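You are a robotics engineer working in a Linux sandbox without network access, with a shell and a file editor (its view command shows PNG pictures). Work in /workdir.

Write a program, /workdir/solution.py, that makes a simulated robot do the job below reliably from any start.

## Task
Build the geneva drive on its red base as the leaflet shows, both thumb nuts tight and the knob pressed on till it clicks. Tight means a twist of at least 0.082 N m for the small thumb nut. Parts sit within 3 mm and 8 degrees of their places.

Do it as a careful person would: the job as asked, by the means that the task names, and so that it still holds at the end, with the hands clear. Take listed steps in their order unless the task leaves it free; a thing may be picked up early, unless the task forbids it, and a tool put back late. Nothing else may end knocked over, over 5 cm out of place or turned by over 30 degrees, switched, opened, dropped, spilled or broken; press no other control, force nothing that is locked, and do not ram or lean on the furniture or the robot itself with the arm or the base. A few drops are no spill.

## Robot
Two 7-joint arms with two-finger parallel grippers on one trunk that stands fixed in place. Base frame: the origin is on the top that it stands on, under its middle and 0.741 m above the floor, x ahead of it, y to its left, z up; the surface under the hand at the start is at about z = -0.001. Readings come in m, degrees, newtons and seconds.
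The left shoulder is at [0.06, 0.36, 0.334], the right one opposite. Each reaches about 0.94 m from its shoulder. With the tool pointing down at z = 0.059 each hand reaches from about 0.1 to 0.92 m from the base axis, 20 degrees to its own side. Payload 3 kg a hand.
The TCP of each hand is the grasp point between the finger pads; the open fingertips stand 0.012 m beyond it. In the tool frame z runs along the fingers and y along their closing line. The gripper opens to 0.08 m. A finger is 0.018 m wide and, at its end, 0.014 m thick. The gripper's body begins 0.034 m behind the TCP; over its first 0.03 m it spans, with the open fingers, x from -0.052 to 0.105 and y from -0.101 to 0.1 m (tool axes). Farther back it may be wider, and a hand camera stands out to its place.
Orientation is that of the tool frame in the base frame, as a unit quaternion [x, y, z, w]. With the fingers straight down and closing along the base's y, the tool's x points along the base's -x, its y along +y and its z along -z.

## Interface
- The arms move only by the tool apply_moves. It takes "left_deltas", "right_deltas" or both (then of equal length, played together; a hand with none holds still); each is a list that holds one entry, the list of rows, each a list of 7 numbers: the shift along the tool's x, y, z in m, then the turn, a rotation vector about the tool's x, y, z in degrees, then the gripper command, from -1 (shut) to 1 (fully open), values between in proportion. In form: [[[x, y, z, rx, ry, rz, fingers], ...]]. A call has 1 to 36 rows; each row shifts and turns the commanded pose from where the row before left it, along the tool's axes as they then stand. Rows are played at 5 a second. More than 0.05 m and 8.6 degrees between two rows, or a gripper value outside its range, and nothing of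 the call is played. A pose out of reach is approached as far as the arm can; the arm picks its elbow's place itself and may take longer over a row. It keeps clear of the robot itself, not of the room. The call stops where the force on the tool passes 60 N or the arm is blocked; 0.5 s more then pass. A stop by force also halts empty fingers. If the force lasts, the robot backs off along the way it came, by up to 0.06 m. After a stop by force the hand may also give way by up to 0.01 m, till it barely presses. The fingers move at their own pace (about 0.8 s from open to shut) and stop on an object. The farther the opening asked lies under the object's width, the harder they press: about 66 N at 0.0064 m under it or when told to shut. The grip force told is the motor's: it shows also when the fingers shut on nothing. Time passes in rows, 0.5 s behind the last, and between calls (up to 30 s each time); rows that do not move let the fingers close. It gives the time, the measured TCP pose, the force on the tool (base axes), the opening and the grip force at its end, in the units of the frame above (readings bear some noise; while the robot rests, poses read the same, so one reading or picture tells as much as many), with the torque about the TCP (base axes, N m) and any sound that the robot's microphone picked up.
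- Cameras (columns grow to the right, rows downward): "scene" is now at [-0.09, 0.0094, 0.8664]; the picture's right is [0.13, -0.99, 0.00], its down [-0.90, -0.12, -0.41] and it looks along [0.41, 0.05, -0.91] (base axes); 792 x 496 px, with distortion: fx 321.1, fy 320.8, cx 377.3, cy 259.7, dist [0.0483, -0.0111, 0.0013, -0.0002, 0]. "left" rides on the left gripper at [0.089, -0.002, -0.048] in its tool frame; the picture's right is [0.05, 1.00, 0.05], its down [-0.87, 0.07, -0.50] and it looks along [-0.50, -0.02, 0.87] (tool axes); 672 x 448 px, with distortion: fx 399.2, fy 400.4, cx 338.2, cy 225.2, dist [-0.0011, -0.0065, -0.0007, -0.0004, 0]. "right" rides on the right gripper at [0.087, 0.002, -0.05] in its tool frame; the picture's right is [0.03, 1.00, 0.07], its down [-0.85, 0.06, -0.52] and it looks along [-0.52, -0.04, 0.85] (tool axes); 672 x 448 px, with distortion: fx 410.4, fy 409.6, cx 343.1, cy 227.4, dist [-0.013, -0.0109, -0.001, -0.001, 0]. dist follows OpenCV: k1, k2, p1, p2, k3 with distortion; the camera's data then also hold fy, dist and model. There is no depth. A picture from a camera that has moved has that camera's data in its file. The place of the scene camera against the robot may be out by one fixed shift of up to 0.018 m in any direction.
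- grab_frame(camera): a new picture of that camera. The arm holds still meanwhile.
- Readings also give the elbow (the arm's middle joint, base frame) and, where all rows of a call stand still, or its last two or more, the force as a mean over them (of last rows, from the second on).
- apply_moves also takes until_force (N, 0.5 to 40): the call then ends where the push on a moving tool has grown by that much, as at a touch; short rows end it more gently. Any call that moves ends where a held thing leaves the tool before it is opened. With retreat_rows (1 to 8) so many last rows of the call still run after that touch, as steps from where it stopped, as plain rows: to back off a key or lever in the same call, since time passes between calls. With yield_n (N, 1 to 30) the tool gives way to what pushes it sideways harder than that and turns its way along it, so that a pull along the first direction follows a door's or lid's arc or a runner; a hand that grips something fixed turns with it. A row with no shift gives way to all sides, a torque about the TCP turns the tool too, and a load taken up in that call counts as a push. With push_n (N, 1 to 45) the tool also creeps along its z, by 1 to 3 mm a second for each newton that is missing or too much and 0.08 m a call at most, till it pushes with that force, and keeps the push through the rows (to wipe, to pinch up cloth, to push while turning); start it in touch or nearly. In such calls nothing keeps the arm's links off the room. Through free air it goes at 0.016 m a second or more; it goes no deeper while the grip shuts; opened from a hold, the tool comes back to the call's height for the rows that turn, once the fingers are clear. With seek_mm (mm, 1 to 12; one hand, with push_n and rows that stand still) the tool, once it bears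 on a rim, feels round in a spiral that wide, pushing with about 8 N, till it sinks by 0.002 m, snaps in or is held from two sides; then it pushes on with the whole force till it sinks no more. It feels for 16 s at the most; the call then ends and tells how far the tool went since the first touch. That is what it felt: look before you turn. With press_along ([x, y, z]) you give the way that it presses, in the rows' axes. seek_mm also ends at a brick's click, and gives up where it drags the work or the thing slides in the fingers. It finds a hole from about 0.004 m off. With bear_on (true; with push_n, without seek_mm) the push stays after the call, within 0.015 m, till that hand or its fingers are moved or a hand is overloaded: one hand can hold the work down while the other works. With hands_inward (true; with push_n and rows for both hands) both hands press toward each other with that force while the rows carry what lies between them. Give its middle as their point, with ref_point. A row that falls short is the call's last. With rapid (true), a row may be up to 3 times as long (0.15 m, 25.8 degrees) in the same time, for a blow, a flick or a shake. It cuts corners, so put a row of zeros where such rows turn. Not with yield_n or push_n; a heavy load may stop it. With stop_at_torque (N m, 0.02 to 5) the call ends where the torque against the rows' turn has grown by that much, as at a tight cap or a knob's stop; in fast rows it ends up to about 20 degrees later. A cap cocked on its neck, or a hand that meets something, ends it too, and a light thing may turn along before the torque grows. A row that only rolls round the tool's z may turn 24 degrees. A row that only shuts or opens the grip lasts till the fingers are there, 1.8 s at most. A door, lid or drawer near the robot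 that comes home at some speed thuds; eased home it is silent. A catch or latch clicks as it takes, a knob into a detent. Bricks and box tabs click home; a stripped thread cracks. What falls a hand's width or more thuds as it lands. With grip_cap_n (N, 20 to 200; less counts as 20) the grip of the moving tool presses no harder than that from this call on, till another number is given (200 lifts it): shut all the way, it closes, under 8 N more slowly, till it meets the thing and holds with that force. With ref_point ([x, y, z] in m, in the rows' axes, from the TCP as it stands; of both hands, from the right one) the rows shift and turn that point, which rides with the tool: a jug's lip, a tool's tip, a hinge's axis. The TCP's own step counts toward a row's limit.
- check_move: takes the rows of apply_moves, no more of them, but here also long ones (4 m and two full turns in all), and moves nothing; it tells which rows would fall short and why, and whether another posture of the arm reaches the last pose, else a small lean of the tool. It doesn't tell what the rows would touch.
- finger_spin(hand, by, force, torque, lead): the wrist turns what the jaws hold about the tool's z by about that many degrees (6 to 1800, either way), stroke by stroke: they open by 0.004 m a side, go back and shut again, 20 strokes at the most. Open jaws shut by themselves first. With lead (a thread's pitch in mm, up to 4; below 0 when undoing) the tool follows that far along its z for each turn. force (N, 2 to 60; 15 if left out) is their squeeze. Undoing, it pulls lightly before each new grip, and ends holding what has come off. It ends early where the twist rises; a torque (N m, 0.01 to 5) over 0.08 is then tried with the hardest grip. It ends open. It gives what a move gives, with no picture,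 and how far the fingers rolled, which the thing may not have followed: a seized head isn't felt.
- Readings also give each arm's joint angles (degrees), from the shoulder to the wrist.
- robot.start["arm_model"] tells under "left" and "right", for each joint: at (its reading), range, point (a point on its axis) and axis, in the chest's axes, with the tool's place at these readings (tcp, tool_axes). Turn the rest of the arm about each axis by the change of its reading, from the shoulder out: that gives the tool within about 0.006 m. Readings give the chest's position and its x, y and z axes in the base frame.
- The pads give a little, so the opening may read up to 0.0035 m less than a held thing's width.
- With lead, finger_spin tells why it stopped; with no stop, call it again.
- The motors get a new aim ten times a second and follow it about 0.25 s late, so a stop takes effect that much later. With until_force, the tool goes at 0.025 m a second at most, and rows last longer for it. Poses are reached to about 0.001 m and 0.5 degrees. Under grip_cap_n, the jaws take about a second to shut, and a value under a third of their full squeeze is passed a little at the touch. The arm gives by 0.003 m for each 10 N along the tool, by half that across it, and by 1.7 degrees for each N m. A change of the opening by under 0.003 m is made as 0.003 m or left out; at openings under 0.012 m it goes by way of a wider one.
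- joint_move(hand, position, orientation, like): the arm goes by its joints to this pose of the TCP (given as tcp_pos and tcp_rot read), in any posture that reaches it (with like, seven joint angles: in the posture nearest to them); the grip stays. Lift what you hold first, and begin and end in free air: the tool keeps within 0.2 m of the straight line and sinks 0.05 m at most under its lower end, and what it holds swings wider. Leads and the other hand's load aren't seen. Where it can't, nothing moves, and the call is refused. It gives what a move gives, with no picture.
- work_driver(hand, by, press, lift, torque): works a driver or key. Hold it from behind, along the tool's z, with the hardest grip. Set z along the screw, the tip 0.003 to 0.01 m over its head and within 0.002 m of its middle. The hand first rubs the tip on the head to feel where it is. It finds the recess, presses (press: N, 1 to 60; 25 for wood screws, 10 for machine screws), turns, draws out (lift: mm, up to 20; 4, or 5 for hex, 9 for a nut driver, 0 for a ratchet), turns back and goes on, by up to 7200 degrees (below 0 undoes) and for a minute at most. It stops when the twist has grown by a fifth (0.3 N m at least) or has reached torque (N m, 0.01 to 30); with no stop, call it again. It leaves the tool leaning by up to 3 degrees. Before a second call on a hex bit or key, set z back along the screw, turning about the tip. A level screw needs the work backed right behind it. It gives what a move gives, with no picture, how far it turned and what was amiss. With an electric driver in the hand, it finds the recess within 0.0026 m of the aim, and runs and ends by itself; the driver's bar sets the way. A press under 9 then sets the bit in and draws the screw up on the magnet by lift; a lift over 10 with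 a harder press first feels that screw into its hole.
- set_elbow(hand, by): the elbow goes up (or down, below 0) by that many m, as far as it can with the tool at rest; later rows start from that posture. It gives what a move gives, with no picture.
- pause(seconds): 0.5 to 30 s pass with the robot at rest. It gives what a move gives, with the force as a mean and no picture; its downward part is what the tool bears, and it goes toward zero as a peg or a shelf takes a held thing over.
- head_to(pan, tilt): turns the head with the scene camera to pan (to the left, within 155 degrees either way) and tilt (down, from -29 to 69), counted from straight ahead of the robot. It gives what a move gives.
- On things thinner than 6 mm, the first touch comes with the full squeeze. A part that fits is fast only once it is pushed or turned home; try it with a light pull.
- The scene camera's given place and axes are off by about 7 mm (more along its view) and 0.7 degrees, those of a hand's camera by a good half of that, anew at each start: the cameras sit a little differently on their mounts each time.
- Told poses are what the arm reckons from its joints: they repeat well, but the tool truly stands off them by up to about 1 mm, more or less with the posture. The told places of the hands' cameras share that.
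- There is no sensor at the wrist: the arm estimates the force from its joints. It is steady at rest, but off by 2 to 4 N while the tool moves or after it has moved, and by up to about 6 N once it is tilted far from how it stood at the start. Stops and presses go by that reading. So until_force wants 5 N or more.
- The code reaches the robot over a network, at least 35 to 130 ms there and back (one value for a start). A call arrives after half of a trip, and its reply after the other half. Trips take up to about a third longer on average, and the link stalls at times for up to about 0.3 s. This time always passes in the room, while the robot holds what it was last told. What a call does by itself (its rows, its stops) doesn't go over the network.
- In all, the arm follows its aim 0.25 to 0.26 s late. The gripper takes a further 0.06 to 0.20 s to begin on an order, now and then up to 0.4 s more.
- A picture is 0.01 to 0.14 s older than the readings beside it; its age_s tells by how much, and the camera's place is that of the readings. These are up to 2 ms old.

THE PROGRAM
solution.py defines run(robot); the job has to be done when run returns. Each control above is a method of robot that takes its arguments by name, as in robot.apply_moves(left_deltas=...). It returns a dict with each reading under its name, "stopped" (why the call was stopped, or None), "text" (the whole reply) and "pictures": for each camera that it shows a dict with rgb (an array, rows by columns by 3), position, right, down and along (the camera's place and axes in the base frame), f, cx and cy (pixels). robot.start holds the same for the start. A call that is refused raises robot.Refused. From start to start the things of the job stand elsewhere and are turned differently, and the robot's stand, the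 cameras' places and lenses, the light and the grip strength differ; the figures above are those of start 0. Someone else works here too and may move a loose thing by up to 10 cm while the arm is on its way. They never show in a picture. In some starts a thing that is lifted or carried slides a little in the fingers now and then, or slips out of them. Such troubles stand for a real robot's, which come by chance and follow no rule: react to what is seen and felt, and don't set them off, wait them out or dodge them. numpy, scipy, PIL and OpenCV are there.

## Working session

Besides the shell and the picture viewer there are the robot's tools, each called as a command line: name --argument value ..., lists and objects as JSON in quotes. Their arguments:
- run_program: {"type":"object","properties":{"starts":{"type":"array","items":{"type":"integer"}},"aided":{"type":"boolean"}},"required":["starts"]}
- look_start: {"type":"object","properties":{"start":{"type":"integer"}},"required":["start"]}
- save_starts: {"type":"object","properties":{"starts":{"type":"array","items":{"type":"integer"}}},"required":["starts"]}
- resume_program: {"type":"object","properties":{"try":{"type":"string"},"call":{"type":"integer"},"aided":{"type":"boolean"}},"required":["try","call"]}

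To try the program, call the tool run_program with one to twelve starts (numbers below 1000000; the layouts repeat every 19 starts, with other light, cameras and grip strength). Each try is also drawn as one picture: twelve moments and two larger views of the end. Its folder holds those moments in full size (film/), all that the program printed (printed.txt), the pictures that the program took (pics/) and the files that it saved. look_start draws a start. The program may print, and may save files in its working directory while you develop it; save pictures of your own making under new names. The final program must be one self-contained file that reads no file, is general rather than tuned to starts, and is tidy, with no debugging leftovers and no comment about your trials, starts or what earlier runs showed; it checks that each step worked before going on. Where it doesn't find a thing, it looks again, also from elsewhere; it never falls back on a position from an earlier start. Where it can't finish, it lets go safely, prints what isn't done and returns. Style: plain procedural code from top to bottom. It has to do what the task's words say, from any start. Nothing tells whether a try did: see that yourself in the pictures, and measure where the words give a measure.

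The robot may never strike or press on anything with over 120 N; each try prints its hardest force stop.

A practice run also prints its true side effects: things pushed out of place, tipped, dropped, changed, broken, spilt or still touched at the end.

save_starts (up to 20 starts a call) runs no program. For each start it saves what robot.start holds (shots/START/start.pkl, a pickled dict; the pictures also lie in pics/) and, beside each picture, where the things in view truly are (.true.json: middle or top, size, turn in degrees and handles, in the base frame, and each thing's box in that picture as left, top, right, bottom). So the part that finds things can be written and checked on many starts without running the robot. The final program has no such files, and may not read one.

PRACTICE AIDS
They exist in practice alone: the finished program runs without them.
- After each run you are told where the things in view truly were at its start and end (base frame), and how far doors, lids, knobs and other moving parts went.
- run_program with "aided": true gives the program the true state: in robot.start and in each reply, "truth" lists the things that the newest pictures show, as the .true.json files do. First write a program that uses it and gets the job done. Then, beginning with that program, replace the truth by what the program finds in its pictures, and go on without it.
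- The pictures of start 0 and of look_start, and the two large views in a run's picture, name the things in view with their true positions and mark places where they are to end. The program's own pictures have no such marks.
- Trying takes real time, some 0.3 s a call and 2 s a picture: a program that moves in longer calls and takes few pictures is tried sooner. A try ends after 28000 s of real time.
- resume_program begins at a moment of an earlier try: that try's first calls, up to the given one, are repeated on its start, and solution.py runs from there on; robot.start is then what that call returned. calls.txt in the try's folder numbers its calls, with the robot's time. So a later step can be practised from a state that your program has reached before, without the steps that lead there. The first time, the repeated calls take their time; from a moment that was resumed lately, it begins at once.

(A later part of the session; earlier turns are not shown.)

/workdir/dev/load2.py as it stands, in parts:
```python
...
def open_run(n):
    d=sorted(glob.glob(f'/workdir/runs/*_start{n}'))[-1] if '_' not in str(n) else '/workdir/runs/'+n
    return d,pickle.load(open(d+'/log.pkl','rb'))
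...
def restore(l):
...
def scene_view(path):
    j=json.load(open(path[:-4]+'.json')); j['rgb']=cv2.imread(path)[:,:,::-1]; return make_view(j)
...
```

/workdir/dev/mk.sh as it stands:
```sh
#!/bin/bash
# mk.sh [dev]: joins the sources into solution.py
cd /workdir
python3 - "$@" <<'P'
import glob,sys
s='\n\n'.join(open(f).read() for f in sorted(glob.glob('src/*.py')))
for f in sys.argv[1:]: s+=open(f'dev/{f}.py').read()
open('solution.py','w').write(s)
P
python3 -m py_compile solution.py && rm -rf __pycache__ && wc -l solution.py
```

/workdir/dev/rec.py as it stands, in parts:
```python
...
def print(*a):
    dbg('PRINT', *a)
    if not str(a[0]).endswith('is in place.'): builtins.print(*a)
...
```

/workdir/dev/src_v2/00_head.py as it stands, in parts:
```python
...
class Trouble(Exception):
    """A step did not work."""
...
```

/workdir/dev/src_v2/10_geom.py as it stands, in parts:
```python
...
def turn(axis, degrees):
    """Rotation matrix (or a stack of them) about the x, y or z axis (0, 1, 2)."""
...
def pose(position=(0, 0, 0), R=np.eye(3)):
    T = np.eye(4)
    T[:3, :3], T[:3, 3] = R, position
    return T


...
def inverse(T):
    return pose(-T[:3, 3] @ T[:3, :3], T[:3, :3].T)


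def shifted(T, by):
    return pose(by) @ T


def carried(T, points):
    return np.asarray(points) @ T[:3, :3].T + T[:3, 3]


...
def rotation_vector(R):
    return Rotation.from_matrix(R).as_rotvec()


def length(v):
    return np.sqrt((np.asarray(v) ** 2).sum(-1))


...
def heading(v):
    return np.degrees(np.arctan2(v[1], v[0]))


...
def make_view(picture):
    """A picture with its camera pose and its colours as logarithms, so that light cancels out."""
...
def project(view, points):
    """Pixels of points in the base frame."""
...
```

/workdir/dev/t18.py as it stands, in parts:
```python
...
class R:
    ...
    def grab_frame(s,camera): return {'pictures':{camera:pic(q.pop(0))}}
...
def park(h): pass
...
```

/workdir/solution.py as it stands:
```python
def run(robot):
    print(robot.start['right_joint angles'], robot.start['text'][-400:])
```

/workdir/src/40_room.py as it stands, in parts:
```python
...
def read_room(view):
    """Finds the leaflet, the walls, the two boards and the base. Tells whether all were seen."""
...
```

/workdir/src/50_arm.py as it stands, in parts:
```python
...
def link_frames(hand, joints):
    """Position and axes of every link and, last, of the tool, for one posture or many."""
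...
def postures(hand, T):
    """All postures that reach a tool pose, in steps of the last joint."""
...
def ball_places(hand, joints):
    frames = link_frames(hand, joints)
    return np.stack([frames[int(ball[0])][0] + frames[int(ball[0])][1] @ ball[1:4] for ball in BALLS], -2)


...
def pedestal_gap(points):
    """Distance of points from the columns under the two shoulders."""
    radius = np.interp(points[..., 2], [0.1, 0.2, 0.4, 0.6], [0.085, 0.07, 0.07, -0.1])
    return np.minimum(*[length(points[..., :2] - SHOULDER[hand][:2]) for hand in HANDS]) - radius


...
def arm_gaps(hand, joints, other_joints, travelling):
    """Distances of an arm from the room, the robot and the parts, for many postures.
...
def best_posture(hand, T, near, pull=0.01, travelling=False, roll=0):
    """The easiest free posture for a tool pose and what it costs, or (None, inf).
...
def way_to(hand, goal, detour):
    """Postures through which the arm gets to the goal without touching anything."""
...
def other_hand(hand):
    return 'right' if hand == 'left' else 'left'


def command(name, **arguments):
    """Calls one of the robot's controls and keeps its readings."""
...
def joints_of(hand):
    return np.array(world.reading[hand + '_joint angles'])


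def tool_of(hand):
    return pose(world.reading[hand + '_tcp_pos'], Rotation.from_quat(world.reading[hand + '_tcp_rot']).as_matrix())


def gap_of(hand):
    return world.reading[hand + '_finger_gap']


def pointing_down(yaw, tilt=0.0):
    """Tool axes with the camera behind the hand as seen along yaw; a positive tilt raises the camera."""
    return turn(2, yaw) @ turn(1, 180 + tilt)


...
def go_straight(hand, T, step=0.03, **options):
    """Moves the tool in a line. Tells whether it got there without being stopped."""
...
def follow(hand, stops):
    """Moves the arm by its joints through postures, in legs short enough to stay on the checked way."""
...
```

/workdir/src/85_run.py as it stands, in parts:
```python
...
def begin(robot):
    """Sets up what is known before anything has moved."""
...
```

```bash
cd /workdir && cat > dev/probe.py <<'P'


import pickle
def run(robot):
    begin(robot)
    for hand in HANDS: park(hand)
    read_room(make_view(robot.grab_frame(camera='scene')['pictures']['scene']))
    rng = np.random.default_rng(int(abs(robot.start['pictures']['left']['f']) * 10)); world.random = rng
    D = []
    def move(hand, q):
        p, R = link_frames(hand, q)[-1]; a = joints_of(hand); t = world.reading['time']
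        try:
            r = command('joint_move', hand=hand, position=p.tolist(), like=q.tolist(), orientation=Rotation.from_matrix(R).as_quat().tolist())
            world.aim[hand] = tool_of(hand)
            D.append((hand, a, q, joints_of(hand), r['time'] - t, joints_of(other_hand(hand)), r['stopped']))
            if r['stopped']: print('STOP', hand, a, q.round(), joints_of(hand), r['stopped'][:90])
            return True
        except Trouble as e:
            D.append((hand, a, q, None, 0, joints_of(other_hand(hand)), str(e))); return False
    def follow2(hand, stops):
        for stop in stops:
            start = joints_of(hand)
            legs = int((np.abs(stop - start) / [70, 50, 70, 50, 50, 50, 400]).max()) + 1
            for q in np.linspace(start, stop, legs + 1)[1:]:
                if not move(hand, q):
                    bad = q
                    for _ in range(4):
                        mid = (joints_of(hand) + bad) / 2
                        if not move(hand, mid): bad = mid
                    if not (bad is q and move(hand, q)): raise Trouble('refused')
    globals()['follow'] = follow2
    for block in range(4):
        hand = HANDS[block % 2]
        try: park(other_hand(hand))
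        except Trouble: break
        n = 0
        while n < 30:
            T = pose([rng.uniform(0.08, 0.45), rng.uniform(-0.5, 0.5), rng.uniform(0.1, 0.25)], pointing_down(rng.uniform(0, 360), rng.uniform(-50, 50)))
            q, cost = best_posture(hand, T, joints_of(hand), travelling=True)
            if q is None or (cost < 3 and rng.random() < 0.85): continue
            n += 1
            try: follow(hand, way_to(hand, q, rng.random() < 0.1))
            except Trouble: pass
        pickle.dump((D, world.walls, world.leaflet, world.base), open('probe.pkl', 'wb'))
    print(len(D), sum(d[3] is None for d in D))
P
dev/mk.sh probe
```

```text
1860 solution.py
```

run_program --starts '[81,100,119,138]' --aided true

```text
start 81: the program ran to its end; ended at 775 s after 387 calls; force stops 0; side effects: none; picture: runs/019_start81/film.png
truly, at the start (base frame, m): model base middle [0.247, -0.02, 0.041], turned 30.0 degrees; short collar middle [0.212, 0.187, 0.018], turned -39.0 degrees; tall collar middle [0.397, -0.192, 0.024], turned -142.0 degrees; drive arm middle [0.373, -0.298, 0.033], turned 59.0 degrees; drive pin middle [0.416, -0.417, 0.025], turned -137.0 degrees; lock cam middle [0.504, -0.304, 0.024], turned -13.0 degrees; star wheel middle [0.085, 0.179, 0.022], turned 61.0 degrees; blue crank middle [0.208, 0.269, 0.022], turned -145.0 degrees; small thumb nut middle [0.155, 0.116, 0.021], turned -63.0 degrees; small thumb nut middle [0.362, -0.232, 0.021], turned -43.0 degrees; crank knob middle [0.39, -0.434, 0.022], turned 46.0 degrees; geneva drive leaflet middle [0.477, 0.166, 0.131], turned -59.0 degrees; cam board middle [0.437, -0.29, 0.005], turned -59.0 degrees
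truly, at the end (base frame, m): model base middle [0.247, -0.02, 0.041], turned 30.0 degrees; short collar middle [0.212, 0.187, 0.018], turned -39.0 degrees; tall collar middle [0.397, -0.192, 0.024], turned -142.0 degrees; drive arm middle [0.373, -0.298, 0.033], turned 59.0 degrees; lock cam middle [0.504, -0.304, 0.024], turned -13.0 degrees; star wheel middle [0.085, 0.179, 0.022], turned 61.0 degrees; blue crank middle [0.208, 0.269, 0.022], turned -145.0 degrees; small thumb nut middle [0.155, 0.116, 0.021], turned -63.0 degrees; small thumb nut middle [0.362, -0.232, 0.021], turned -43.0 degrees; geneva drive leaflet middle [0.477, 0.166, 0.131], turned -59.0 degrees; star board middle [0.164, 0.178, 0.005], turned -62.0 degrees
383 4

start 100: the program ran to its end; ended at 770 s after 379 calls; force stops 0; side effects: none; picture: runs/019_start100/film.png
truly, at the start (base frame, m): model base middle [0.247, -0.02, 0.041], turned 30.0 degrees; short collar middle [0.212, 0.187, 0.018], turned -39.0 degrees; tall collar middle [0.397, -0.192, 0.024], turned -142.0 degrees; drive arm middle [0.373, -0.298, 0.033], turned 59.0 degrees; drive pin middle [0.415, -0.417, 0.025], turned -137.0 degrees; lock cam middle [0.504, -0.304, 0.024], turned -13.0 degrees; star wheel middle [0.085, 0.179, 0.022], turned 61.0 degrees; blue crank middle [0.208, 0.269, 0.022], turned -145.0 degrees; small thumb nut middle [0.155, 0.116, 0.021], turned -63.0 degrees; small thumb nut middle [0.362, -0.232, 0.021], turned -44.0 degrees; crank knob middle [0.389, -0.434, 0.022], turned 46.0 degrees; geneva drive leaflet middle [0.477, 0.165, 0.131], turned -59.0 degrees; cam board middle [0.437, -0.29, 0.005], turned -59.0 degrees
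truly, at the end (base frame, m): model base middle [0.247, -0.02, 0.041], turned 30.0 degrees; short collar middle [0.212, 0.187, 0.018], turned -39.0 degrees; tall collar middle [0.397, -0.192, 0.024], turned -142.0 degrees; drive arm middle [0.373, -0.298, 0.033], turned 59.0 degrees; drive pin middle [0.415, -0.417, 0.025], turned -137.0 degrees; lock cam middle [0.504, -0.304, 0.024], turned -13.0 degrees; star wheel middle [0.085, 0.179, 0.022], turned 61.0 degrees; blue crank middle [0.208, 0.269, 0.022], turned -145.0 degrees; small thumb nut middle [0.155, 0.116, 0.021], turned -63.0 degrees; small thumb nut middle [0.362, -0.232, 0.021], turned -44.0 degrees; crank knob middle [0.389, -0.434, 0.022], turned 46.0 degrees; cam board middle [0.437, -0.29, 0.005], turned -59.0 degrees
375 0

start 119: the program ran to its end; ended at 833 s after 397 calls; force stops 0; side effects: none; picture: runs/019_start119/film.png
truly, at the start (base frame, m): model base middle [0.247, -0.02, 0.041], turned 30.0 degrees; short collar middle [0.212, 0.187, 0.018], turned -39.0 degrees; tall collar middle [0.397, -0.192, 0.024], turned -142.0 degrees; drive arm middle [0.373, -0.298, 0.033], turned 59.0 degrees; drive pin middle [0.415, -0.417, 0.025], turned -137.0 degrees; lock cam middle [0.504, -0.304, 0.024], turned -13.0 degrees; star wheel middle [0.085, 0.179, 0.022], turned 61.0 degrees; blue crank middle [0.208, 0.269, 0.022], turned -145.0 degrees; small thumb nut middle [0.155, 0.116, 0.021], turned -63.0 degrees; small thumb nut middle [0.362, -0.232, 0.021], turned -44.0 degrees; crank knob middle [0.389, -0.434, 0.022], turned 46.0 degrees; geneva drive leaflet middle [0.477, 0.165, 0.131], turned -59.0 degrees; cam board middle [0.437, -0.29,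 0.005], turned -59.0 degrees
truly, at the end (base frame, m): model base middle [0.247, -0.02, 0.041], turned 30.0 degrees; short collar middle [0.212, 0.187, 0.018], turned -39.0 degrees; tall collar middle [0.397, -0.192, 0.024], turned -142.0 degrees; drive arm middle [0.373, -0.298, 0.033], turned 59.0 degrees; lock cam middle [0.504, -0.304, 0.024], turned -13.0 degrees; star wheel middle [0.085, 0.179, 0.022], turned 61.0 degrees; blue crank middle [0.208, 0.269, 0.022], turned -145.0 degrees; small thumb nut middle [0.155, 0.116, 0.021], turned -63.0 degrees; small thumb nut middle [0.362, -0.232, 0.021], turned -44.0 degrees; crank knob middle [0.389, -0.434, 0.022], turned 46.0 degrees; cam board middle [0.437, -0.29, 0.005], turned -59.0 degrees; geneva drive leaflet middle [0.477, 0.165, 0.131], turned -59.0 degrees
393 3

start 138: the program ran to its end; ended at 737 s after 381 calls; force stops 0; side effects: none; picture: runs/019_start138/film.png
truly, at the start (base frame, m): model base middle [0.247, -0.02, 0.041], turned 30.0 degrees; short collar middle [0.212, 0.187, 0.018], turned -39.0 degrees; tall collar middle [0.397, -0.192, 0.024], turned -142.0 degrees; drive arm middle [0.373, -0.298, 0.033], turned 59.0 degrees; drive pin middle [0.416, -0.417, 0.025], turned -137.0 degrees; lock cam middle [0.504, -0.304, 0.024], turned -13.0 degrees; star wheel middle [0.085, 0.179, 0.022], turned 61.0 degrees; blue crank middle [0.208, 0.269, 0.022], turned -145.0 degrees; small thumb nut middle [0.155, 0.116, 0.021], turned -63.0 degrees; small thumb nut middle [0.362, -0.232, 0.021], turned -43.0 degrees; crank knob middle [0.39, -0.434, 0.022], turned 46.0 degrees; cam board middle [0.437, -0.29, 0.005], turned -59.0 degrees; geneva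 drive leaflet middle [0.477, 0.166, 0.131], turned -59.0 degrees
truly, at the end (base frame, m): model base middle [0.247, -0.02, 0.041], turned 30.0 degrees; short collar middle [0.212, 0.187, 0.018], turned -39.0 degrees; drive arm middle [0.373, -0.298, 0.033], turned 59.0 degrees; drive pin middle [0.416, -0.417, 0.025], turned -137.0 degrees; lock cam middle [0.504, -0.304, 0.024], turned -13.0 degrees; star wheel middle [0.085, 0.179, 0.022], turned 61.0 degrees; blue crank middle [0.208, 0.269, 0.022], turned -145.0 degrees; small thumb nut middle [0.155, 0.116, 0.021], turned -63.0 degrees; small thumb nut middle [0.362, -0.232, 0.021], turned -43.0 degrees; crank knob middle [0.39, -0.434, 0.022], turned 46.0 degrees; cam board middle [0.437, -0.29, 0.005], turned -59.0 degrees
375 0
```

```bash
cd /workdir && cat > dev/t20.py <<'P'
exec(open('/workdir/dev/load2.py').read())
D=[]
for f in glob.glob('runs/019*/probe.pkl'):
    d,world.walls,world.leaflet,world.base=pickle.load(open(f,'rb')); D+=d
world.table=0; world.held=None
ok=[d for d in D if d[3] is not None]
dev=np.array([np.abs(d[3]-d[2]).max() for d in ok]); print(np.percentile(dev,[50,90,99,100]))
X=np.array([[np.abs(d[3]-d[1]).max(),d[4],length(link_frames(d[0],d[3])[-1][0]-link_frames(d[0],d[1])[-1][0])] for d in ok])
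for lo in range(0,300,30):
    m=(X[:,0]>=lo)&(X[:,0]<lo+30)
    if m.any(): print(lo,m.sum(),np.percentile(X[m,1],[0,50,95,100]))
A=np.c_[X[:,0],np.ones(len(X))]; c=np.linalg.lstsq(A,X[:,1],rcond=None)[0]; res=X[:,1]-A@c; print(c)
def show(t,d):
    g=arm_gaps(d[0],np.linspace(d[1],d[2],20),d[5],False)*1000
    print(t,d[0][0],d[1].round().astype(int),d[2].round().astype(int),d[3] is not None and (d[3]-d[2]).round().astype(int),round(d[4],1),link_frames(d[0],d[2])[-1][0].round(2),g[:4].min(1).round(),g[:4,-1].round())
for d,e,r in zip(ok,dev,res):
    if e>7 or r>1.0: show('DEV' if e>7 else 'SLOW',d)
for d in D:
    if d[3] is None: show('REF',d)
P
python3 dev/t20.py
```

```text
[ 1.449  4.284 11.418 32.276]
0 391 [0.9 1.4 1.9 2.7]
30 810 [1.5 1.9 2.4 3. ]
60 164 [2.2 2.5 2.9 3.5]
90 85 [2.9 3.2 3.5 4. ]
120 46 [3.6 3.9 4.3 4.9]
150 7 [4.4  4.6  4.67 4.7 ]
180 8 [5.1  5.45 5.6  5.6 ]
210 4 [5.8   6.35  6.585 6.6  ]
240 2 [6.6 6.6 6.6 6.6]
270 2 [7.1  7.3  7.48 7.5 ]
[0.023 0.93 ]
DEV l [  46    2   22  149    5   35 -151] [ 53  -3  15 156  42  28 -86] [-8  0  8  0  1  0 -1] 2.3 [ 0.2  -0.02  0.14] [ 14. 141. 137. 128.] [ 25. 141. 137. 185.]
DEV l [ 91  -2 -30 153  27  -6  46] [102   6 -46 149 -20 -13  47] [-16  -1  21   1  24   0 -21] 1.8 [ 0.33 -0.11  0.23] [ 64. 177. 135. 128.] [ 82. 188. 168. 128.]
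SLOW l [  17  -18   48  163 -138  -23  -50] [  23  -47   26  169 -137  -22  -56] [ 0  0  0  0  0  0 -1] 2.7 [0.2  0.12 0.25] [ 16.  47.  15. 225.] [ 59.  47.  15. 278.]
DEV l [57 32 -2 95  3 60 12] [ 87  -3 -34 124 -20  57 -87] [-11   0  11   0   1   0  -1] 3.2 [ 0.41 -0.05  0.33] [ 75. 206. 302. 153.] [123. 321. 302. 239.]
DEV r [ 24 -17  22 160  -1  14 -41] [  76   10  -19  157    2   -9 -173] [  2   0  -5   0 -10   0   8] 3.8 [0.33 0.02 0.12] [ 70. 158. 126. 211.] [ 70. 173. 144. 228.]
DEV r [  78   10  -24  158   -8   -9 -165] [ 47   3 -20 155   4  18 -65] [ 8  0 -7  0  2  0 -1] 3.3 [ 0.44 -0.17  0.12] [ 82. 165. 150. 231.] [144. 190. 157. 300.]
DEV r [ -44  -16   17  167 -159    1 -191] [   8    0    5  148 -128    6 -128] [-9  0  9  0  0  0  0] 3.1 [ 0.47 -0.21  0.17] [160.  36.  13. 368.] [160. 172. 153. 368.]
DEV r [ 47  -4   1 132 -40  50  31] [ -1  -1  60 136 -75  57 -19] [ 24   0 -24   0   0   0   0] 2.3 [0.43 0.02 0.28] [108. 209. 171.  74.] [108. 209. 171.  93.]
DEV l [ 84  -8 -25 162  36  10 -12] [105   2 -48 156  74  12 -50] [-16   0  16   0   0  -1   0] 1.8 [0.32 0.04 0.13] [ 68. 116.  71. 211.] [ 70. 120.  72. 236.]
DEV r [   3  -18    4  138   -3   58 -108] [  25   -1    6  146   -7   31 -134] [-7  0  7  0  0  0  0] 1.5 [ 0.46 -0.12  0.18] [107. 228. 212. 264.] [107. 228. 212. 264.]
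DEV r [ 60 -21   7 169  77   1  51] [ 44 -18  11 168  32  -6  49] [-1  0  3 -1  9  1 -7] 1.8 [ 0.36 -0.05  0.25] [ 63.  46.  49. 207.] [ 80.  88.  86. 231.]
DEV r [ 43 -18  14 166  41  -5  42] [ 27 -15  17 166 -13 -12  49] [ 3  0 -1  0 10  0 -7] 2.1 [ 0.38 -0.03  0.26] [ 77.  85.  86. 210.] [123. 117.  86. 212.]
DEV r [ 33  -6  -2 158 -72  28 -39] [  45    3   -8  157 -112   22  -33] [-10   0  10   0   0   0   0] 1.8 [ 0.36 -0.13  0.1 ] [143. 106. 102. 266.] [143. 113. 104. 270.]
DEV l [  11   58   89  103  -71  109 -193] [  17   88  102   82 -106  145 -203] [-1 -6 -6  0  7 -5  1] 1.6 [ 0.43 -0.12  0.24] [ 96.  92. 322.  43.] [105. 179. 322. 114.]
DEV l [-42  -8 107 137 -84   7  30] [ -56    0  121  139 -123  -11    3] [ 10   0 -10   0   1   0  -1] 1.8 [ 0.16 -0.11  0.23] [ 21. 116. 157.  50.] [ 30. 119. 166.  54.]
DEV l [ 78   3 -18 154  54  18  82] [ 70   0  -6 153  63  10  49] [ 8  0 -8  0 -1  0  0] 1.6 [ 0.3  -0.02  0.16] [ 75. 142. 118. 187.] [ 75. 142. 129. 187.]
DEV l [  33   -8   37  157  115   17 -132] [  35    0   19  144   73   42 -147] [-10   0  10   0   0   0   0] 1.8 [ 0.29 -0.07  0.2 ] [ 50. 118.  75. 220.] [140. 187. 171. 226.]
DEV r [  24   -7    2  152   23   26 -115] [  36   -5    4  142  -14   37 -117] [-8  0  8  0  1  0 -1] 1.7 [ 0.44 -0.06  0.24] [109. 184. 176. 204.] [116. 253. 229. 204.]
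DEV r [  28   -6   12  142  -13   37 -118] [   0    1    6  136   -1   81 -181] [ 12   0 -12   0   0   0   0] 2.5 [ 0.41 -0.32  0.21] [116. 255. 223. 202.] [188. 256. 261. 374.]
DEV r [ 32  -4  14 148   1  73   3] [ 28  -3  27 148   4  82   1] [ 8  0 -8  0  0  0  0] 1.0 [ 0.21 -0.14  0.18] [ 86. 137. 114. 175.] [ 86. 137. 114. 175.]
DEV r [ 34 -17   7 145 104  -3  22] [ 18   5  30 137  54  24 -35] [ 8  0 -8  0  1  0 -1] 2.2 [0.42 0.06 0.22] [ 93. 190. 168. 151.] [ 93. 236. 212. 151.]
DEV l [ 73 -25  23 165 160 -31 -98] [  58  -27   16  166  112   -7 -100] [  1   1  -3  -3  10  -1 -12] 1.8 [0.27 0.07 0.25] [  8.  39.  34. 262.] [ 65.  63.  45. 266.]
DEV l [ 71  -4 -28 137  29  49  73] [ 83   2 -29 150  12  12 -49] [-12   0  12   0  -2   0   1] 3.7 [ 0.36 -0.03  0.17] [ 93. 207. 165. 220.] [101. 207. 165. 220.]
DEV l [  37   22   29  117  -40   80 -190] [  62   -3   -7  144  -22   59 -187] [-10   0  10   0   1   0  -1] 1.9 [0.32 0.07 0.19] [ 91. 159. 222. 101.] [ 97. 221. 222. 221.]
DEV l [   3   11   68  133    2   55 -124] [-19  -1  83 145   2  22 -62] [ 8  1 -8  0 -3  0  2] 2.3 [ 0.28 -0.09  0.2 ] [ 42. 107. 184.  52.] [ 43. 223. 184. 163.]
DEV r [  -2   74   86  121  -92  115 -155] [   8   93   95  124 -102  136 -199] [ 0 -7 -3  0  5 -6  1] 1.9 [0.25 0.08 0.16] [ 18.  60. 228.  20.] [ 18.  60. 228.  20.]
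DEV r [ -20  -38   37  102   26   50 -184] [ -21  -63   19  111   72   24 -173] [ 21   5  -3   4 -32 -14  18] 1.7 [ 0.27 -0.2   0.98] [ 43. 117. 309. 161.] [ 59. 117. 309. 298.]
DEV r [ -22  -85   -1  123  107    3 -152] [ -18  -87   -1  121  114   -3 -158] [-4  0 -1  2 -5  4  8] 0.9 [ 0.02 -0.45  0.94] [164.  91. 274. 422.] [187.  97. 274. 431.]
DEV r [ 72  15   1 132 -71  22  31] [ 97  -7 -32 134 -62  51 -56] [-7  0  7  0  1 -1 -1] 2.8 [0.36 0.08 0.31] [ 34. 107. 216.  27.] [ 71. 216. 216.  27.]
DEV r [ 48 -14   0 157  47  32 -20] [ 71   0  -2 145  93  28  18] [-12   0  12   0   0   0   0] 2.0 [0.22 0.11 0.2 ] [ 67. 131. 124. 103.] [ 67. 168. 179. 103.]
DEV r [ 40   8   4 141  65  24  45] [ 16   0   2 149  31  26  52] [ 12   0 -12   0   0   0   0] 2.4 [ 0.5  -0.22  0.17] [ 55. 192. 182. 199.] [148. 192. 182. 335.]
DEV l [  0 -13  48 147 132 -14 -76] [ 24   1  28 133  85   9 -88] [-11   0  11   0   0   0   0] 1.9 [ 0.47 -0.06  0.3 ] [ 55. 184. 133. 263.] [ 75. 241. 217. 263.]
DEV l [ 69  31  -2 107 -58  44 -64] [ 101   -1  -43  126  -61   64 -133] [-10   0  10   0   0   0   0] 2.4 [ 0.45 -0.03  0.34] [ 36.  78. 248.  18.] [112. 280. 248. 180.]
DEV r [  69  -16  -51  158   84    3 -147] [ 109  -15  -74  159  127  -19 -129] [ 0 -2  1  2 -7 -2  8] 1.9 [ 0.34 -0.25  0.13] [184.  84.  49. 364.] [184.  84.  49. 364.]
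DEV r [ 15   8  34 127 -55  47 -72] [  47   -2   13  118  -21   53 -131] [-14   0  14   0   1   0  -1] 2.2 [0.38 0.13 0.39] [ 52. 234. 245.  21.] [ 75. 234. 317.  21.]
DEV r [  55   -2    8  153   -3    5 -176] [  40    0   20  154  -29    7 -179] [ 12   0 -12   0   0   0   0] 1.4 [0.27 0.06 0.17] [ 35. 167. 134. 154.] [ 56. 167. 134. 173.]
DEV l [ 97 -14 -53 145 -71   6  49] [ 126  -35  -86  164 -115  -14   39] [ 1 -2  0 -2 -7  1  8] 2.0 [0.12 0.02 0.24] [ 17.  76.  17. 189.] [ 18.  76.  17. 227.]
DEV l [ 25 -12  35 165  99  12  25] [  7   0  60 164 127 -13   8] [ 12   0 -12   0   0   0   0] 1.5 [0.25 0.18 0.11] [ 65.  64.  25. 271.] [ 65.  65.  29. 271.]
DEV r [  4   7  40 147  48  -6  20] [ 17  -2  30 152  91 -14  51] [-8  0  8  0 -1  0  2] 1.7 [ 0.45 -0.15  0.2 ] [ 82. 142. 111. 246.] [156. 142. 111. 252.]
DEV r [ 27  -9  17 154 136 -24  68] [ 21  -4  26 150  88 -14  10] [ 7  0 -7  0  0  0 -1] 2.2 [ 0.47 -0.13  0.24] [145. 133. 117. 233.] [154. 151. 126. 233.]
DEV r [ 28  -4  18 150  88 -14  10] [ 16   2  34 145  40  -5 -47] [ 13   0 -13   0   2   0  -1] 2.1 [0.46 0.01 0.25] [ 97. 152. 134. 195.] [ 97. 201. 176. 195.]
DEV l [  47   -2   14  154   64   26 -112] [  37    3   24  144   49   39 -122] [ 10   0 -10   0   0   1   0] 1.2 [ 0.24 -0.07  0.17] [ 88. 139. 132. 173.] [ 91. 204. 186. 173.]
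DEV l [  64    9  -10  129  -15   17 -143] [  87   -3  -23  148    2    9 -185] [-11   0  11   0   3   0  -2] 1.8 [ 0.28 -0.11  0.24] [ 35. 166. 193. 104.] [ 35. 166. 193. 105.]
DEV l [  97  -11  -56  155 -108  -14   85] [105  -1 -62 148 -65   1  91] [-7  0  8  0  1  0  0] 1.8 [ 0.37 -0.03  0.21] [ 70. 125.  69. 182.] [128. 169. 115. 203.]
DEV l [ 74  11 -27 137  37  49 -18] [  14    1   26  144   30   53 -141] [ 13   0 -13   0   1   0   0] 3.7 [0.33 0.05 0.17] [ 48. 218. 201. 236.] [ 48. 218. 201. 297.]
DEV l [  47  -10    2  138  100   21 -145] [  48  -25   -5  155  135   -5 -146] [-2 -1  4  2 -6  1  8] 1.4 [0.39 0.14 0.28] [ 52. 136. 104. 276.] [ 54. 136. 104. 344.]
DEV l [  47  -35  -11  165  158  -30 -149] [  50  -26   -6  156  138   -6 -125] [-2  0  3  1 -6  1  7] 1.6 [0.38 0.14 0.28] [ 64.  18.  25. 342.] [ 66. 133. 100. 342.]
DEV r [ -8  -5  67 154  -1  26  81] [-19   4  87 151 -20  30 111] [ 12  -4 -11   0   8  -1  -6] 1.4 [0.22 0.03 0.14] [ 15. 186. 126. 159.] [ 15. 186. 126. 159.]
DEV r [ 39  -6   0 157  18   3  49] [ 46  -4   6 153  66  12  47] [ 8  0 -8  0 -1 -1  1] 2.0 [ 0.38 -0.03  0.19] [130. 141. 139. 210.] [132. 141. 141. 210.]
DEV r [ 54  -4  -2 153  66  11  48] [ 52  -2  12 149 115  21  45] [ 9  0 -9  0  1  0 -1] 1.9 [0.27 0.06 0.19] [ 67. 140. 133. 176.] [ 67. 165. 146. 176.]
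REF l [  28   -3   37  129  -44   52 -109] [  55   27   22  114    0   90 -167] False 0 [ 0.14 -0.06  0.15] [ 45.  71. 239.  11.] [ 52.  71. 334.  11.]
REF l [  49   26   28  115   -4   88 -162] [  55   27   22  114    0   90 -167] False 0 [ 0.14 -0.06  0.15] [ 52.  71. 331.  11.] [ 52.  71. 334.  11.]
REF r [   0  -58   16  115   40   10 -154] [ -18  -87   -1  121  114   -3 -158] False 0 [ 0.02 -0.45  0.94] [ 72.  42. 274. 291.] [187.  97. 274. 431.]
REF l [ 50  33  19 107  -2  22 -58] [ 61  29  14 115  14   8 -31] False 0 [ 0.26 -0.3   0.17] [ 54.  33. 325.  12.] [ 54.  33. 325.  12.]
REF l [ 60  29  14 114  12   9 -34] [ 60  29  14 115  13   9 -33] False 0 [ 0.26 -0.3   0.17] [ 55.  36. 326.  13.] [ 55.  36. 326.  13.]
REF r [ 110   21  -85  160 -142  -28  -72] [ 104   -2  -89  161 -100   -6  -84] False 0 [ 0.35 -0.16  0.12] [ 71.  69.  24. 300.] [187.  84.  24. 381.]
REF r [  96   -1  -79  161 -104   -7  -81] [ 104   -2  -89  161 -100   -6  -84] False 0 [ 0.35 -0.16  0.12] [187.  84.  24. 377.] [187.  84.  24. 381.]
```

```bash
cd /workdir && grep -n "t4[12][0-9] \|t43[0-9] " runs/015_start82/debug.txt | cut -c1-150 | head -14; cat > dev/t19.py <<'P'
exec(open('/workdir/dev/load2.py').read())
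d,L=open_run('015_start82'); restore(L[60])
for a,b in (([-35.7, 15.0, 49.5, 162.7, 148.1, -26.4, 21.9],[-31.9, 4.8, 38.2, 161.2, 125.2, -8.9, -10.8]),([-34.4, 12.1, 52.0, 154.7, 120.9, -12.2, -10.1],[-21.6, 7.7, 36.9, 153.3, 71.5, 8.5, -80.5]),([-15.6, 9.8, 51.6, 152.2, 102.7, -7.0, -28.4],[13.4, 5.8, 8.2, 156.6, 61.2, 12.1, -94.7])):
    print(link_frames('right',np.linspace(a,b,4))[-1][0].round(3).tolist())
d,L=open_run('015_start77'); v=restore(L[41]); q=joints_of('left'); print(q)
for dz in (0,0.03):
    P=postures('left',v.tool@pose(dz*UP)); P=P[np.argsort(length(P-q))[:5]]; print(P.round()); print((arm_gaps('left',P,joints_of('right'),False)*1000).round())
q=np.array([ 43,46,36,104,-19,34,-63.]); R=link_frames('right',q)[-1][1]
P=postures('right',pose([.1815,.2975,.0075],R)@pose(-0.012*UP)); P=P[np.argsort(length(P-q))[:5]]; print(P.round()); print((arm_gaps('right',P,np.array([-30,-25,0,120,0,85,-75.]),False)*1000).round())
P
python3 dev/t19.py
```

```text
94:[269 t422 v60]     take share 0.4 [-1.23 -0.17  0.17]
95:[273 t428 v60]    taken gap 25.6
96:[273 t428 v60] set_down [ 0.38 -0.31  0.01] 0
97:[274 t428 v60] REFUSED right [-35.7, 15.0, 49.5, 162.7, 148.1, -26.4, 21.9] [-31.9, 4.8, 38.2, 161.2, 125.2, -8.9, -10.8] [-30.9, -24.8, 0.7, 119.8
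98:[274 t428 v60] PRINT joint_move was refused: it found no way there; nothing moved
99:[276 t430 v60] REFUSED right [-34.4, 12.1, 52.0, 154.7, 120.9, -12.2, -10.1] [-21.6, 7.7, 36.9, 153.3, 71.5, 8.5, -80.5] [-30.9, -24.8, 0.7, 119.8,
100:[276 t430 v60] PRINT joint_move was refused: it found no way there; nothing moved
101:[278 t432 v60] REFUSED right [-15.6, 9.8, 51.6, 152.2, 102.7, -7.0, -28.4] [-5.7, 7.1, 38.1, 153.2, 63.9, 8.1, -89.0] [-30.9, -24.8, 0.7, 119.8, 0
102:[278 t432 v60] PRINT joint_move was refused: it found no way there; nothing moved
103:[278 t432 v60] PRINT the right arm does not get there
104:[278 t432 v60] set_down [ 0.38 -0.31  0.01] 0
105:[279 t432 v60] REFUSED right [-15.6, 9.8, 51.6, 152.2, 102.7, -7.0, -28.4] [13.4, 5.8, 8.2, 156.6, 61.2, 12.1, -94.7] [-30.9, -24.8, 0.7, 119.8, 0
106:[279 t432 v60] PRINT joint_move was refused: it found no way there; nothing moved
107:[284 t439 v61]     held [0.45, 0.45] [ 0.09  0.16 -0.39] [-0.02  0.05 -0.1 ] gap 25.6
[[0.208, -0.369, 0.084], [0.25, -0.388, 0.078], [0.292, -0.403, 0.079], [0.333, -0.415, 0.088]]
[[0.379, -0.337, 0.086], [0.425, -0.327, 0.091], [0.458, -0.308, 0.099], [0.476, -0.285, 0.107]]
[[0.419, -0.203, 0.11], [0.436, -0.217, 0.103], [0.443, -0.231, 0.098], [0.44, -0.246, 0.095]]
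[  38.5   21.2  -46.   162.1 -139.9  -23.8  -38.9]
[[  38.   21.  -45.  162. -140.  -24.  -39.]
 [  39.   22.  -47.  162. -138.  -24.  -41.]
 [  36.   21.  -43.  162. -142.  -23.  -37.]
 [  41.   22.  -49.  163. -137.  -24.  -43.]
 [  34.   20.  -41.  162. -143.  -23.  -35.]]
[[152. 152. 153. 152. 153.]
 [ 26.  26.  26.  26.  26.]
 [ 54.  53.  56.  48.  58.]
 [429. 426. 432. 423. 434.]
 [ 89.  89.  89.  89.  89.]]
[[  24.   24.  -34.  164. -131.  -17.  -51.]
 [  23.   24.  -33.  163. -132.  -17.  -49.]
 [  26.   25.  -36.  164. -129.  -18.  -53.]
 [  22.   24.  -31.  163. -134.  -17.  -47.]
 [  27.   25.  -37.  164. -127.  -18.  -55.]]
[[160. 160. 161. 160. 161.]
 [ 14.  14.  14.  14.  14.]
 [ 50.  55.  46.  60.  41.]
 [460. 462. 458. 464. 456.]
 [ 60.  60.  60.  60.  60.]]
[[ 48.  53.  31. 101. -20.  30. -63.]
 [ 46.  54.  33. 100. -23.  30. -61.]
 [ 49.  52.  29. 101. -17.  29. -65.]
 [ 44.  55.  35. 100. -27.  31. -59.]
 [ 51.  51.  28. 101. -14.  29. -67.]]
[[ 87.  95.  79. 103.  71.]
 [ 12.  12.  12.  12.  12.]
 [345. 344. 346. 343. 347.]
 [ 36.  37.  33.  37.  29.]
 [ 49.  49.  49.  49.  49.]]
```

```bash
cd /workdir && grep "take lock cam" runs/015_start77/debug.txt; sed -n 168,170p runs/015_start77/calls.txt; cat > solution.py <<'P'
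def run(robot):
    t = robot.start['text'].split('\n')
    print('\n'.join(l for l in t if not l.startswith(('left_', 'chest', 'head')) or 'joint' in l))
    robot.head_to(pan=45, tilt=60)
    robot.grab_frame(camera='scene')
P
```

```text
[154 t238 v40] take lock cam left tilt -15 w 27.7 cost 7.1 [  46.   18.  -52.  162. -145.  -26.  -33.]
[192 t301 v47] take lock cam right tilt -15 w 27.7 cost 5.8 [ 28.  96.  89.  77. -81.  83. -75.]
168 262.5 s apply_moves
169 264.5 s apply_moves
170 265.3 s apply_moves
```

resume_program --try "015_start80" --call 67

```text
start 80: the program ran to its end; ended at 110 s after 2 calls; force stops 0; side effects: none; picture: runs/020_start80/film.png
truly, at the start (base frame, m): model base middle [0.286, 0.069, 0.03], turned -134.0 degrees; short collar middle [0.181, 0.298, 0.011], turned 12.0 degrees; tall collar middle [0.175, 0.231, 0.004], turned -102.0 degrees; drive arm middle [0.32, 0.245, 0.024], turned 129.0 degrees; drive pin middle [0.264, 0.192, 0.005], turned 91.0 degrees; lock cam middle [0.252, 0.412, 0.014], turned 50.0 degrees; star wheel middle [0.296, -0.166, 0.014], turned 125.0 degrees; blue crank middle [0.482, -0.169, 0.014], turned 91.0 degrees; small thumb nut middle [0.285, -0.264, 0.004], turned -146.0 degrees; small thumb nut middle [0.442, -0.258, 0.013], turned 170.0 degrees; crank knob middle [0.384, -0.264, 0.014], turned 15.0 degrees; geneva drive leaflet middle [0.534, 0.204, 0.126], turned -76.0 degrees; star board middle [0.4, -0.224, -0.001], turned -79.0 degrees
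truly, at the end (base frame, m): model base middle [0.286, 0.069, 0.03], turned -134.0 degrees; short collar middle [0.181, 0.298, 0.011], turned 12.0 degrees; tall collar middle [0.175, 0.231, 0.004], turned -102.0 degrees; star wheel middle [0.296, -0.166, 0.014], turned 125.0 degrees; blue crank middle [0.482, -0.169, 0.014], turned 91.0 degrees; small thumb nut middle [0.285, -0.264, 0.004], turned -146.0 degrees; crank knob middle [0.384, -0.264, 0.014], turned 15.0 degrees; cam board middle [0.284, 0.314, -0.001], turned -77.0 degrees; geneva drive leaflet middle [0.534, 0.204, 0.126], turned -76.0 degrees
time: 108.1
left_joint angles: [-30.5, -25.0, 0.4, 120.0, 0.0, 85.0, -74.9]
right_tcp_pos: [0.1874, 0.2932, 0.0337]
right_tcp_rot: [0.951, -0.28, -0.127, -0.036]
right_contact_force: [0.9, -0.2, -0.5]
right_ft_torque: [0.04, 0.14, -0.04]
right_finger_gap: 0.0348
right_grasp_force: 0.0
right_joint angles: [45.1, 51.5, 33.6, 101.6, -21.0, 31.2, -62.3]
right_elbow: [0.2331, -0.1219, 0.477]
right hand out of reach, approached as far as the arm can: row 6 (row 6: the arm would meet the robot's body; short by 0.004 m and 0.0 degrees)
right joints allow a turn about the tool's z of: [0.0, -10.0]
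```

```bash
cd /workdir && cat > dev/t19.py <<'P'
exec(open('/workdir/dev/load2.py').read())
d,L=open_run('015_start77'); restore(L[41])
q=np.array([45.1, 51.5, 33.6, 101.6, -21.0, 31.2, -62.3]); B=ball_places('right',q)
for i in range(10,len(B)): print(i,BALLS[i],B[i],round(1000*(pedestal_gap(B[i])-BALLS[i,4])), round(heading(B[i]-SHOULDER['left'])))
v=scene_view(sorted(glob.glob('/workdir/runs/020_start80/pics/*scene.png'))[-1]); c=project(v,np.array([.15,.3,.15])).astype(int)
im=cv2.resize(v.rgb[c[1]-110:c[1]+110,c[0]-150:c[0]+150,::-1].astype(np.uint8),None,fx=3,fy=3,interpolation=cv2.INTER_CUBIC)
cv2.imwrite('dev/a.png',im)
P
python3 dev/t19.py
```

```text
10 [4.    0.    0.07  0.    0.055] [0.156 0.182 0.239] 77 -62
11 [ 4.     0.    -0.07   0.     0.055] [0.292 0.172 0.207] 173 -39
12 [ 6.    0.    0.   -0.04  0.05] [0.242 0.259 0.272] 88 -29
13 [6.   0.   0.   0.02 0.05] [0.229 0.267 0.214] 73 -29
14 [6.    0.    0.    0.08  0.052] [0.215 0.275 0.156] 48 -29
15 [ 7.     0.     0.08  -0.055  0.032] [0.156 0.218 0.087] 54 -56
16 [ 7.     0.    -0.08  -0.055  0.032] [0.243 0.353 0.087] 66 -2
17 [ 7.     0.     0.08  -0.085  0.032] [0.163 0.214 0.116] 64 -55
18 [ 7.     0.    -0.08  -0.085  0.032] [0.249 0.349 0.116] 75 -3
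19 [ 7.    -0.005  0.    -0.07   0.047] [0.199 0.286 0.103] 26 -28
20 [ 7.     0.085  0.    -0.06   0.034] [0.27 0.24 0.07] 122 -30
21 [ 7.     0.     0.035 -0.012  0.024] [0.171 0.262 0.046] 39 -41
22 [ 7.     0.    -0.035 -0.012  0.024] [0.209 0.321 0.045] 45 -15
```

View /workdir/dev/a.png

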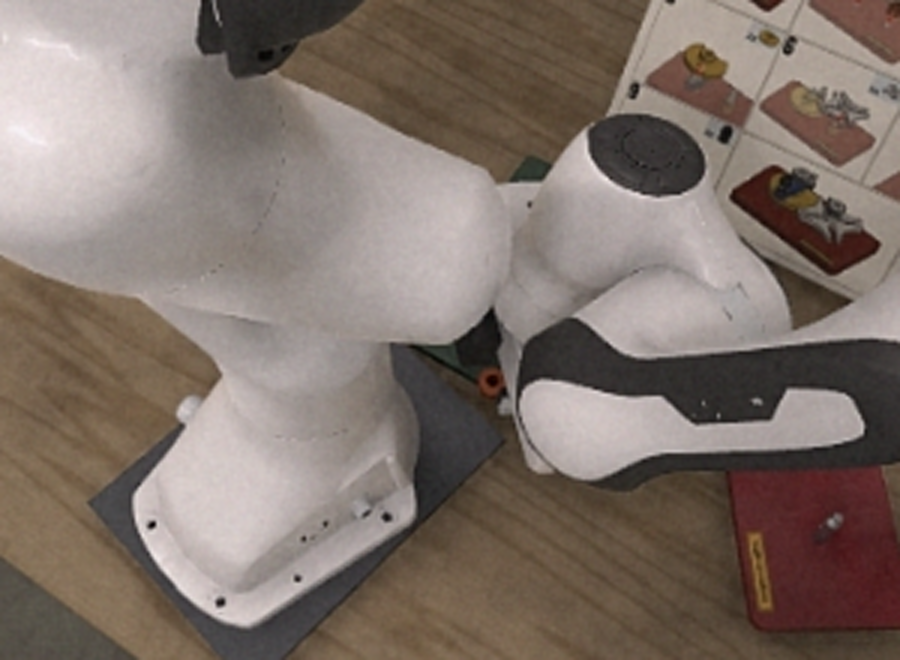

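```bash
cd /workdir && cat > dev/probe2.py <<'P'


import pickle, re
def run(robot):
    world.robot, world.reading, world.held, world.heard = robot, robot.start, None, False
    world.aim = {h: tool_of(h) for h in HANDS}; world.opening = {h: gap_of(h) for h in HANDS}
    h = 'right'; D = []
    go_straight(h, shifted(tool_of(h), [0.05, -0.05, 0.1]))
    rng = np.random.default_rng(1)
    for az in (-30, -5, -60, -90):
        out = turn(2, az)[:, 0]
        go_straight(h, pose(SHOULDER['left'] * [1, 1, 0] + 0.25 * out + 0.14 * UP, pointing_down(az + 180, -20)))
        for n in range(90):
            dyaw, tilt, z = rng.choice([0, 0, 20, -20, 45, -45, 70, -70]), rng.choice([0, -15, -30, -45]), rng.choice([0.005, 0.015, 0.025, 0.04, 0.07])
            a = az + rng.uniform(-15, 15); out = turn(2, a)[:, 0]
            T = pose(SHOULDER['left'] * [1, 1, 0] + 0.215 * out + z * UP, pointing_down(a + 180 + dyaw, tilt))
            d = inverse(world.aim[h]) @ T; g = world.opening[h] / 0.04 - 1
            rows = [[*d[:3, 3], *np.degrees(rotation_vector(d[:3, :3])), g]] + [[*(-0.0035 * out) @ T[:3, :3], 0, 0, 0, g]] * 35
            r = robot.check_move(right_deltas=[np.array(rows).tolist()])
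            D.append((T, out, dyaw, tilt, r['text'], joints_of(h)))
    print(D[0][4][:500]); print(D[1][4][:500])
    pickle.dump(D, open('probe.pkl', 'wb'))
P
dev/mk.sh probe2
```

```text
1837 solution.py
```

resume_program --try "015_start80" --call 67

```text
start 80: the program ran to its end; ended at 164 s after 365 calls; force stops 0; side effects: none; picture: runs/021_start80/film.png
truly, at the start (base frame, m): model base middle [0.286, 0.069, 0.03], turned -134.0 degrees; short collar middle [0.181, 0.298, 0.011], turned 12.0 degrees; tall collar middle [0.175, 0.231, 0.004], turned -102.0 degrees; drive arm middle [0.32, 0.245, 0.024], turned 129.0 degrees; drive pin middle [0.264, 0.192, 0.005], turned 91.0 degrees; lock cam middle [0.252, 0.412, 0.014], turned 50.0 degrees; star wheel middle [0.296, -0.166, 0.014], turned 125.0 degrees; blue crank middle [0.482, -0.169, 0.014], turned 91.0 degrees; small thumb nut middle [0.285, -0.264, 0.004], turned -146.0 degrees; small thumb nut middle [0.442, -0.258, 0.013], turned 170.0 degrees; crank knob middle [0.384, -0.264, 0.014], turned 15.0 degrees; geneva drive leaflet middle [0.534, 0.204, 0.126], turned -76.0 degrees; star board middle [0.4, -0.224, -0.001], turned -79.0 degrees
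truly, at the end (base frame, m): model base middle [0.286, 0.069, 0.03], turned -134.0 degrees; short collar middle [0.181, 0.298, 0.011], turned 12.0 degrees; tall collar middle [0.175, 0.231, 0.004], turned -102.0 degrees; drive arm middle [0.32, 0.245, 0.024], turned 129.0 degrees; drive pin middle [0.264, 0.192, 0.005], turned 91.0 degrees; lock cam middle [0.252, 0.412, 0.014], turned 50.0 degrees; star wheel middle [0.296, -0.166, 0.014], turned 125.0 degrees; blue crank middle [0.482, -0.169, 0.014], turned 91.0 degrees; small thumb nut middle [0.442, -0.258, 0.013], turned 170.0 degrees; crank knob middle [0.384, -0.264, 0.014], turned 15.0 degrees; cam board middle [0.284, 0.314, -0.001], turned -77.0 degrees
right hand would fall short: row 26, 27, 28, 29, 30, 31, 32, 33, 34, 35, 36 (row 26: the arm would meet the robot's body; short by 0.003 m and 0.0 degrees; no clear posture reaches the last pose from here)
right hand would fall short: row 13, 14, 15, 16, 17, 18, 19, 20, 21, 22, 23, 24, 25, 26, 27, 28, 29, 30, 31, 32, 33, 34, 35, 36 (row 13: the arm would meet the robot's body; short by 0.004 m and 0.0 degrees; no clear posture reaches the last pose from here)
```

```bash
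cd /workdir && cat > dev/t21.py <<'P'
exec(open('/workdir/dev/load2.py').read())
import re,collections
D=pickle.load(open('runs/021_start80/probe.pkl','rb')); S=[]; C=collections.Counter()
for T,out,dy,tilt,text,q in D:
    m=re.search(r'\(row (\d+): ([^;]*);',text); C[m and (m[2],m[1]=='1')]+=1
    if m and m[1]!='1' and 'body' in m[2]:
        S.append((shifted(T,-out*0.0035*(int(m[1])-1.5)),dy,tilt))
if __name__=='__main__':
  print(C)
  G=np.array([(pedestal_gap(carried(T,BALLS[GRIPPER,1:4]))-BALLS[GRIPPER,4])*1000 for T,_,_ in S])
  for z in (.005,.015,.025,.04,.07):
    for tilt in (0,-15,-30,-45):
        m=[i for i,s in enumerate(S) if abs(s[0][2,3]-z)<1e-4 and s[2]==tilt]
        print(z,tilt,' '.join(f"{heading(S[i][0][:3,3]-SHOULDER['left']):.0f}/{S[i][1]}:r{1000*length((S[i][0][:3,3]-SHOULDER['left'])[:2]):.0f},g{G[i].min():.0f}b{G[i].argmin()}" for i in m[::3]))
P
python3 dev/t21.py
```

```text
Counter({("the arm would meet the robot's body", False): 278, ('the arm would meet the other arm', False): 33, ("the arm would meet the robot's body", True): 33, ('the arm is stretched', True): 14, ("the arm can't take that pose from this posture", True): 1, ('joint 7 at its end (1 is at the shoulder)', True): 1})
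0.005 0 -20/45:r171,g11b1 -39/45:r175,g14b1 -10/-70:r199,g10b0 -19/-20:r154,g17b4 -70/0:r154,g17b4 -73/0:r154,g17b4 -50/70:r199,g10b1 -76/20:r157,g21b4 -89/45:r175,g14b1
0.005 -15 -39/45:r150,g6b1 -18/20:r143,g24b4 -8/0:r140,g21b4 -66/-20:r143,g24b4 -73/20:r143,g24b4 -78/-70:r189,g8b0
0.005 -30 -16/45:r129,g2b1 -30/-45:r140,g11b0 5/-70:r182,g11b0 -77/-20:r126,g15b6
0.005 -45 -30/0:r108,g13b6 3/-70:r171,g10b0 -67/0:r108,g13b6
0.015 0 -19/-20:r157,g21b4 9/70:r196,g7b1 -63/-45:r164,g5b0 -96/0:r154,g17b4
0.015 -15 -33/70:r192,g12b1 4/-70:r189,g8b0 -54/20:r147,g27b4 -82/0:r140,g21b4
0.015 -30 -37/0:r122,g21b4 -32/70:r182,g11b1 -66/45:r136,g8b1 -96/20:r126,g15b7
0.015 -45 -37/0:r108,g13b6 -20/0:r108,g13b7 -5/-45:r126,g2b6 1/-70:r175,g13b0 -45/-45:r126,g2b6 -52/-20:r112,g5b6
0.025 0 -17/-70:r199,g10b0 -52/-70:r199,g10b0
0.025 -15 -26/-70:r192,g12b0 -3/-70:r192,g12b0 -69/-45:r150,g6b0 -64/-45:r150,g6b0
0.025 -30 -44/70:r182,g11b1 -41/-70:r182,g11b0 -7/0:r122,g21b4 -15/20:r126,g15b7 -69/-45:r133,g5b0 -49/20:r129,g19b7
0.025 -45 -29/70:r171,g10b1 -41/20:r112,g5b7 -72/-45:r129,g6b6 -61/0:r108,g13b6
0.04 0 -17/0:r154,g18b4 2/70:r196,g7b1 -77/70:r199,g10b1
0.04 -15 -36/45:r150,g6b1 -26/45:r147,g3b1 -37/45:r150,g6b1 -1/-20:r143,g25b4 -72/0:r140,g22b4 -71/-20:r143,g25b4
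0.04 -30 -41/-20:r129,g19b6 -39/0:r122,g21b4 -19/-20:r126,g15b6 -19/0:r122,g21b4 -52/-70:r182,g11b0 -64/20:r129,g19b7 -84/20:r126,g15b7
0.04 -45 -24/0:r115,g20b6 -30/45:r133,g9b7 -44/-45:r136,g12b6 -50/20:r122,g15b7 -69/0:r119,g23b6 -99/45:r133,g9b7
0.07 0 -16/20:r157,g27b4 -47/-70:r199,g14b0
0.07 -15 -33/0:r140,g27b4 -16/-45:r154,g13b0 -19/-45:r154,g13b0 -19/-70:r192,g15b0 -70/70:r192,g15b1 -66/70:r192,g15b1 -79/-70:r189,g12b0 -81/20:r143,g29b7
0.07 -30 -39/70:r182,g13b1 -39/45:r133,g7b7 -13/-20:r126,g15b6 -79/70:r185,g16b1
0.07 -45 -36/-70:r175,g14b0 -16/0:r115,g20b6 -22/20:r122,g15b7 -8/-45:r133,g9b6 -56/20:r122,g15b7 -79/0:r115,g20b6
```

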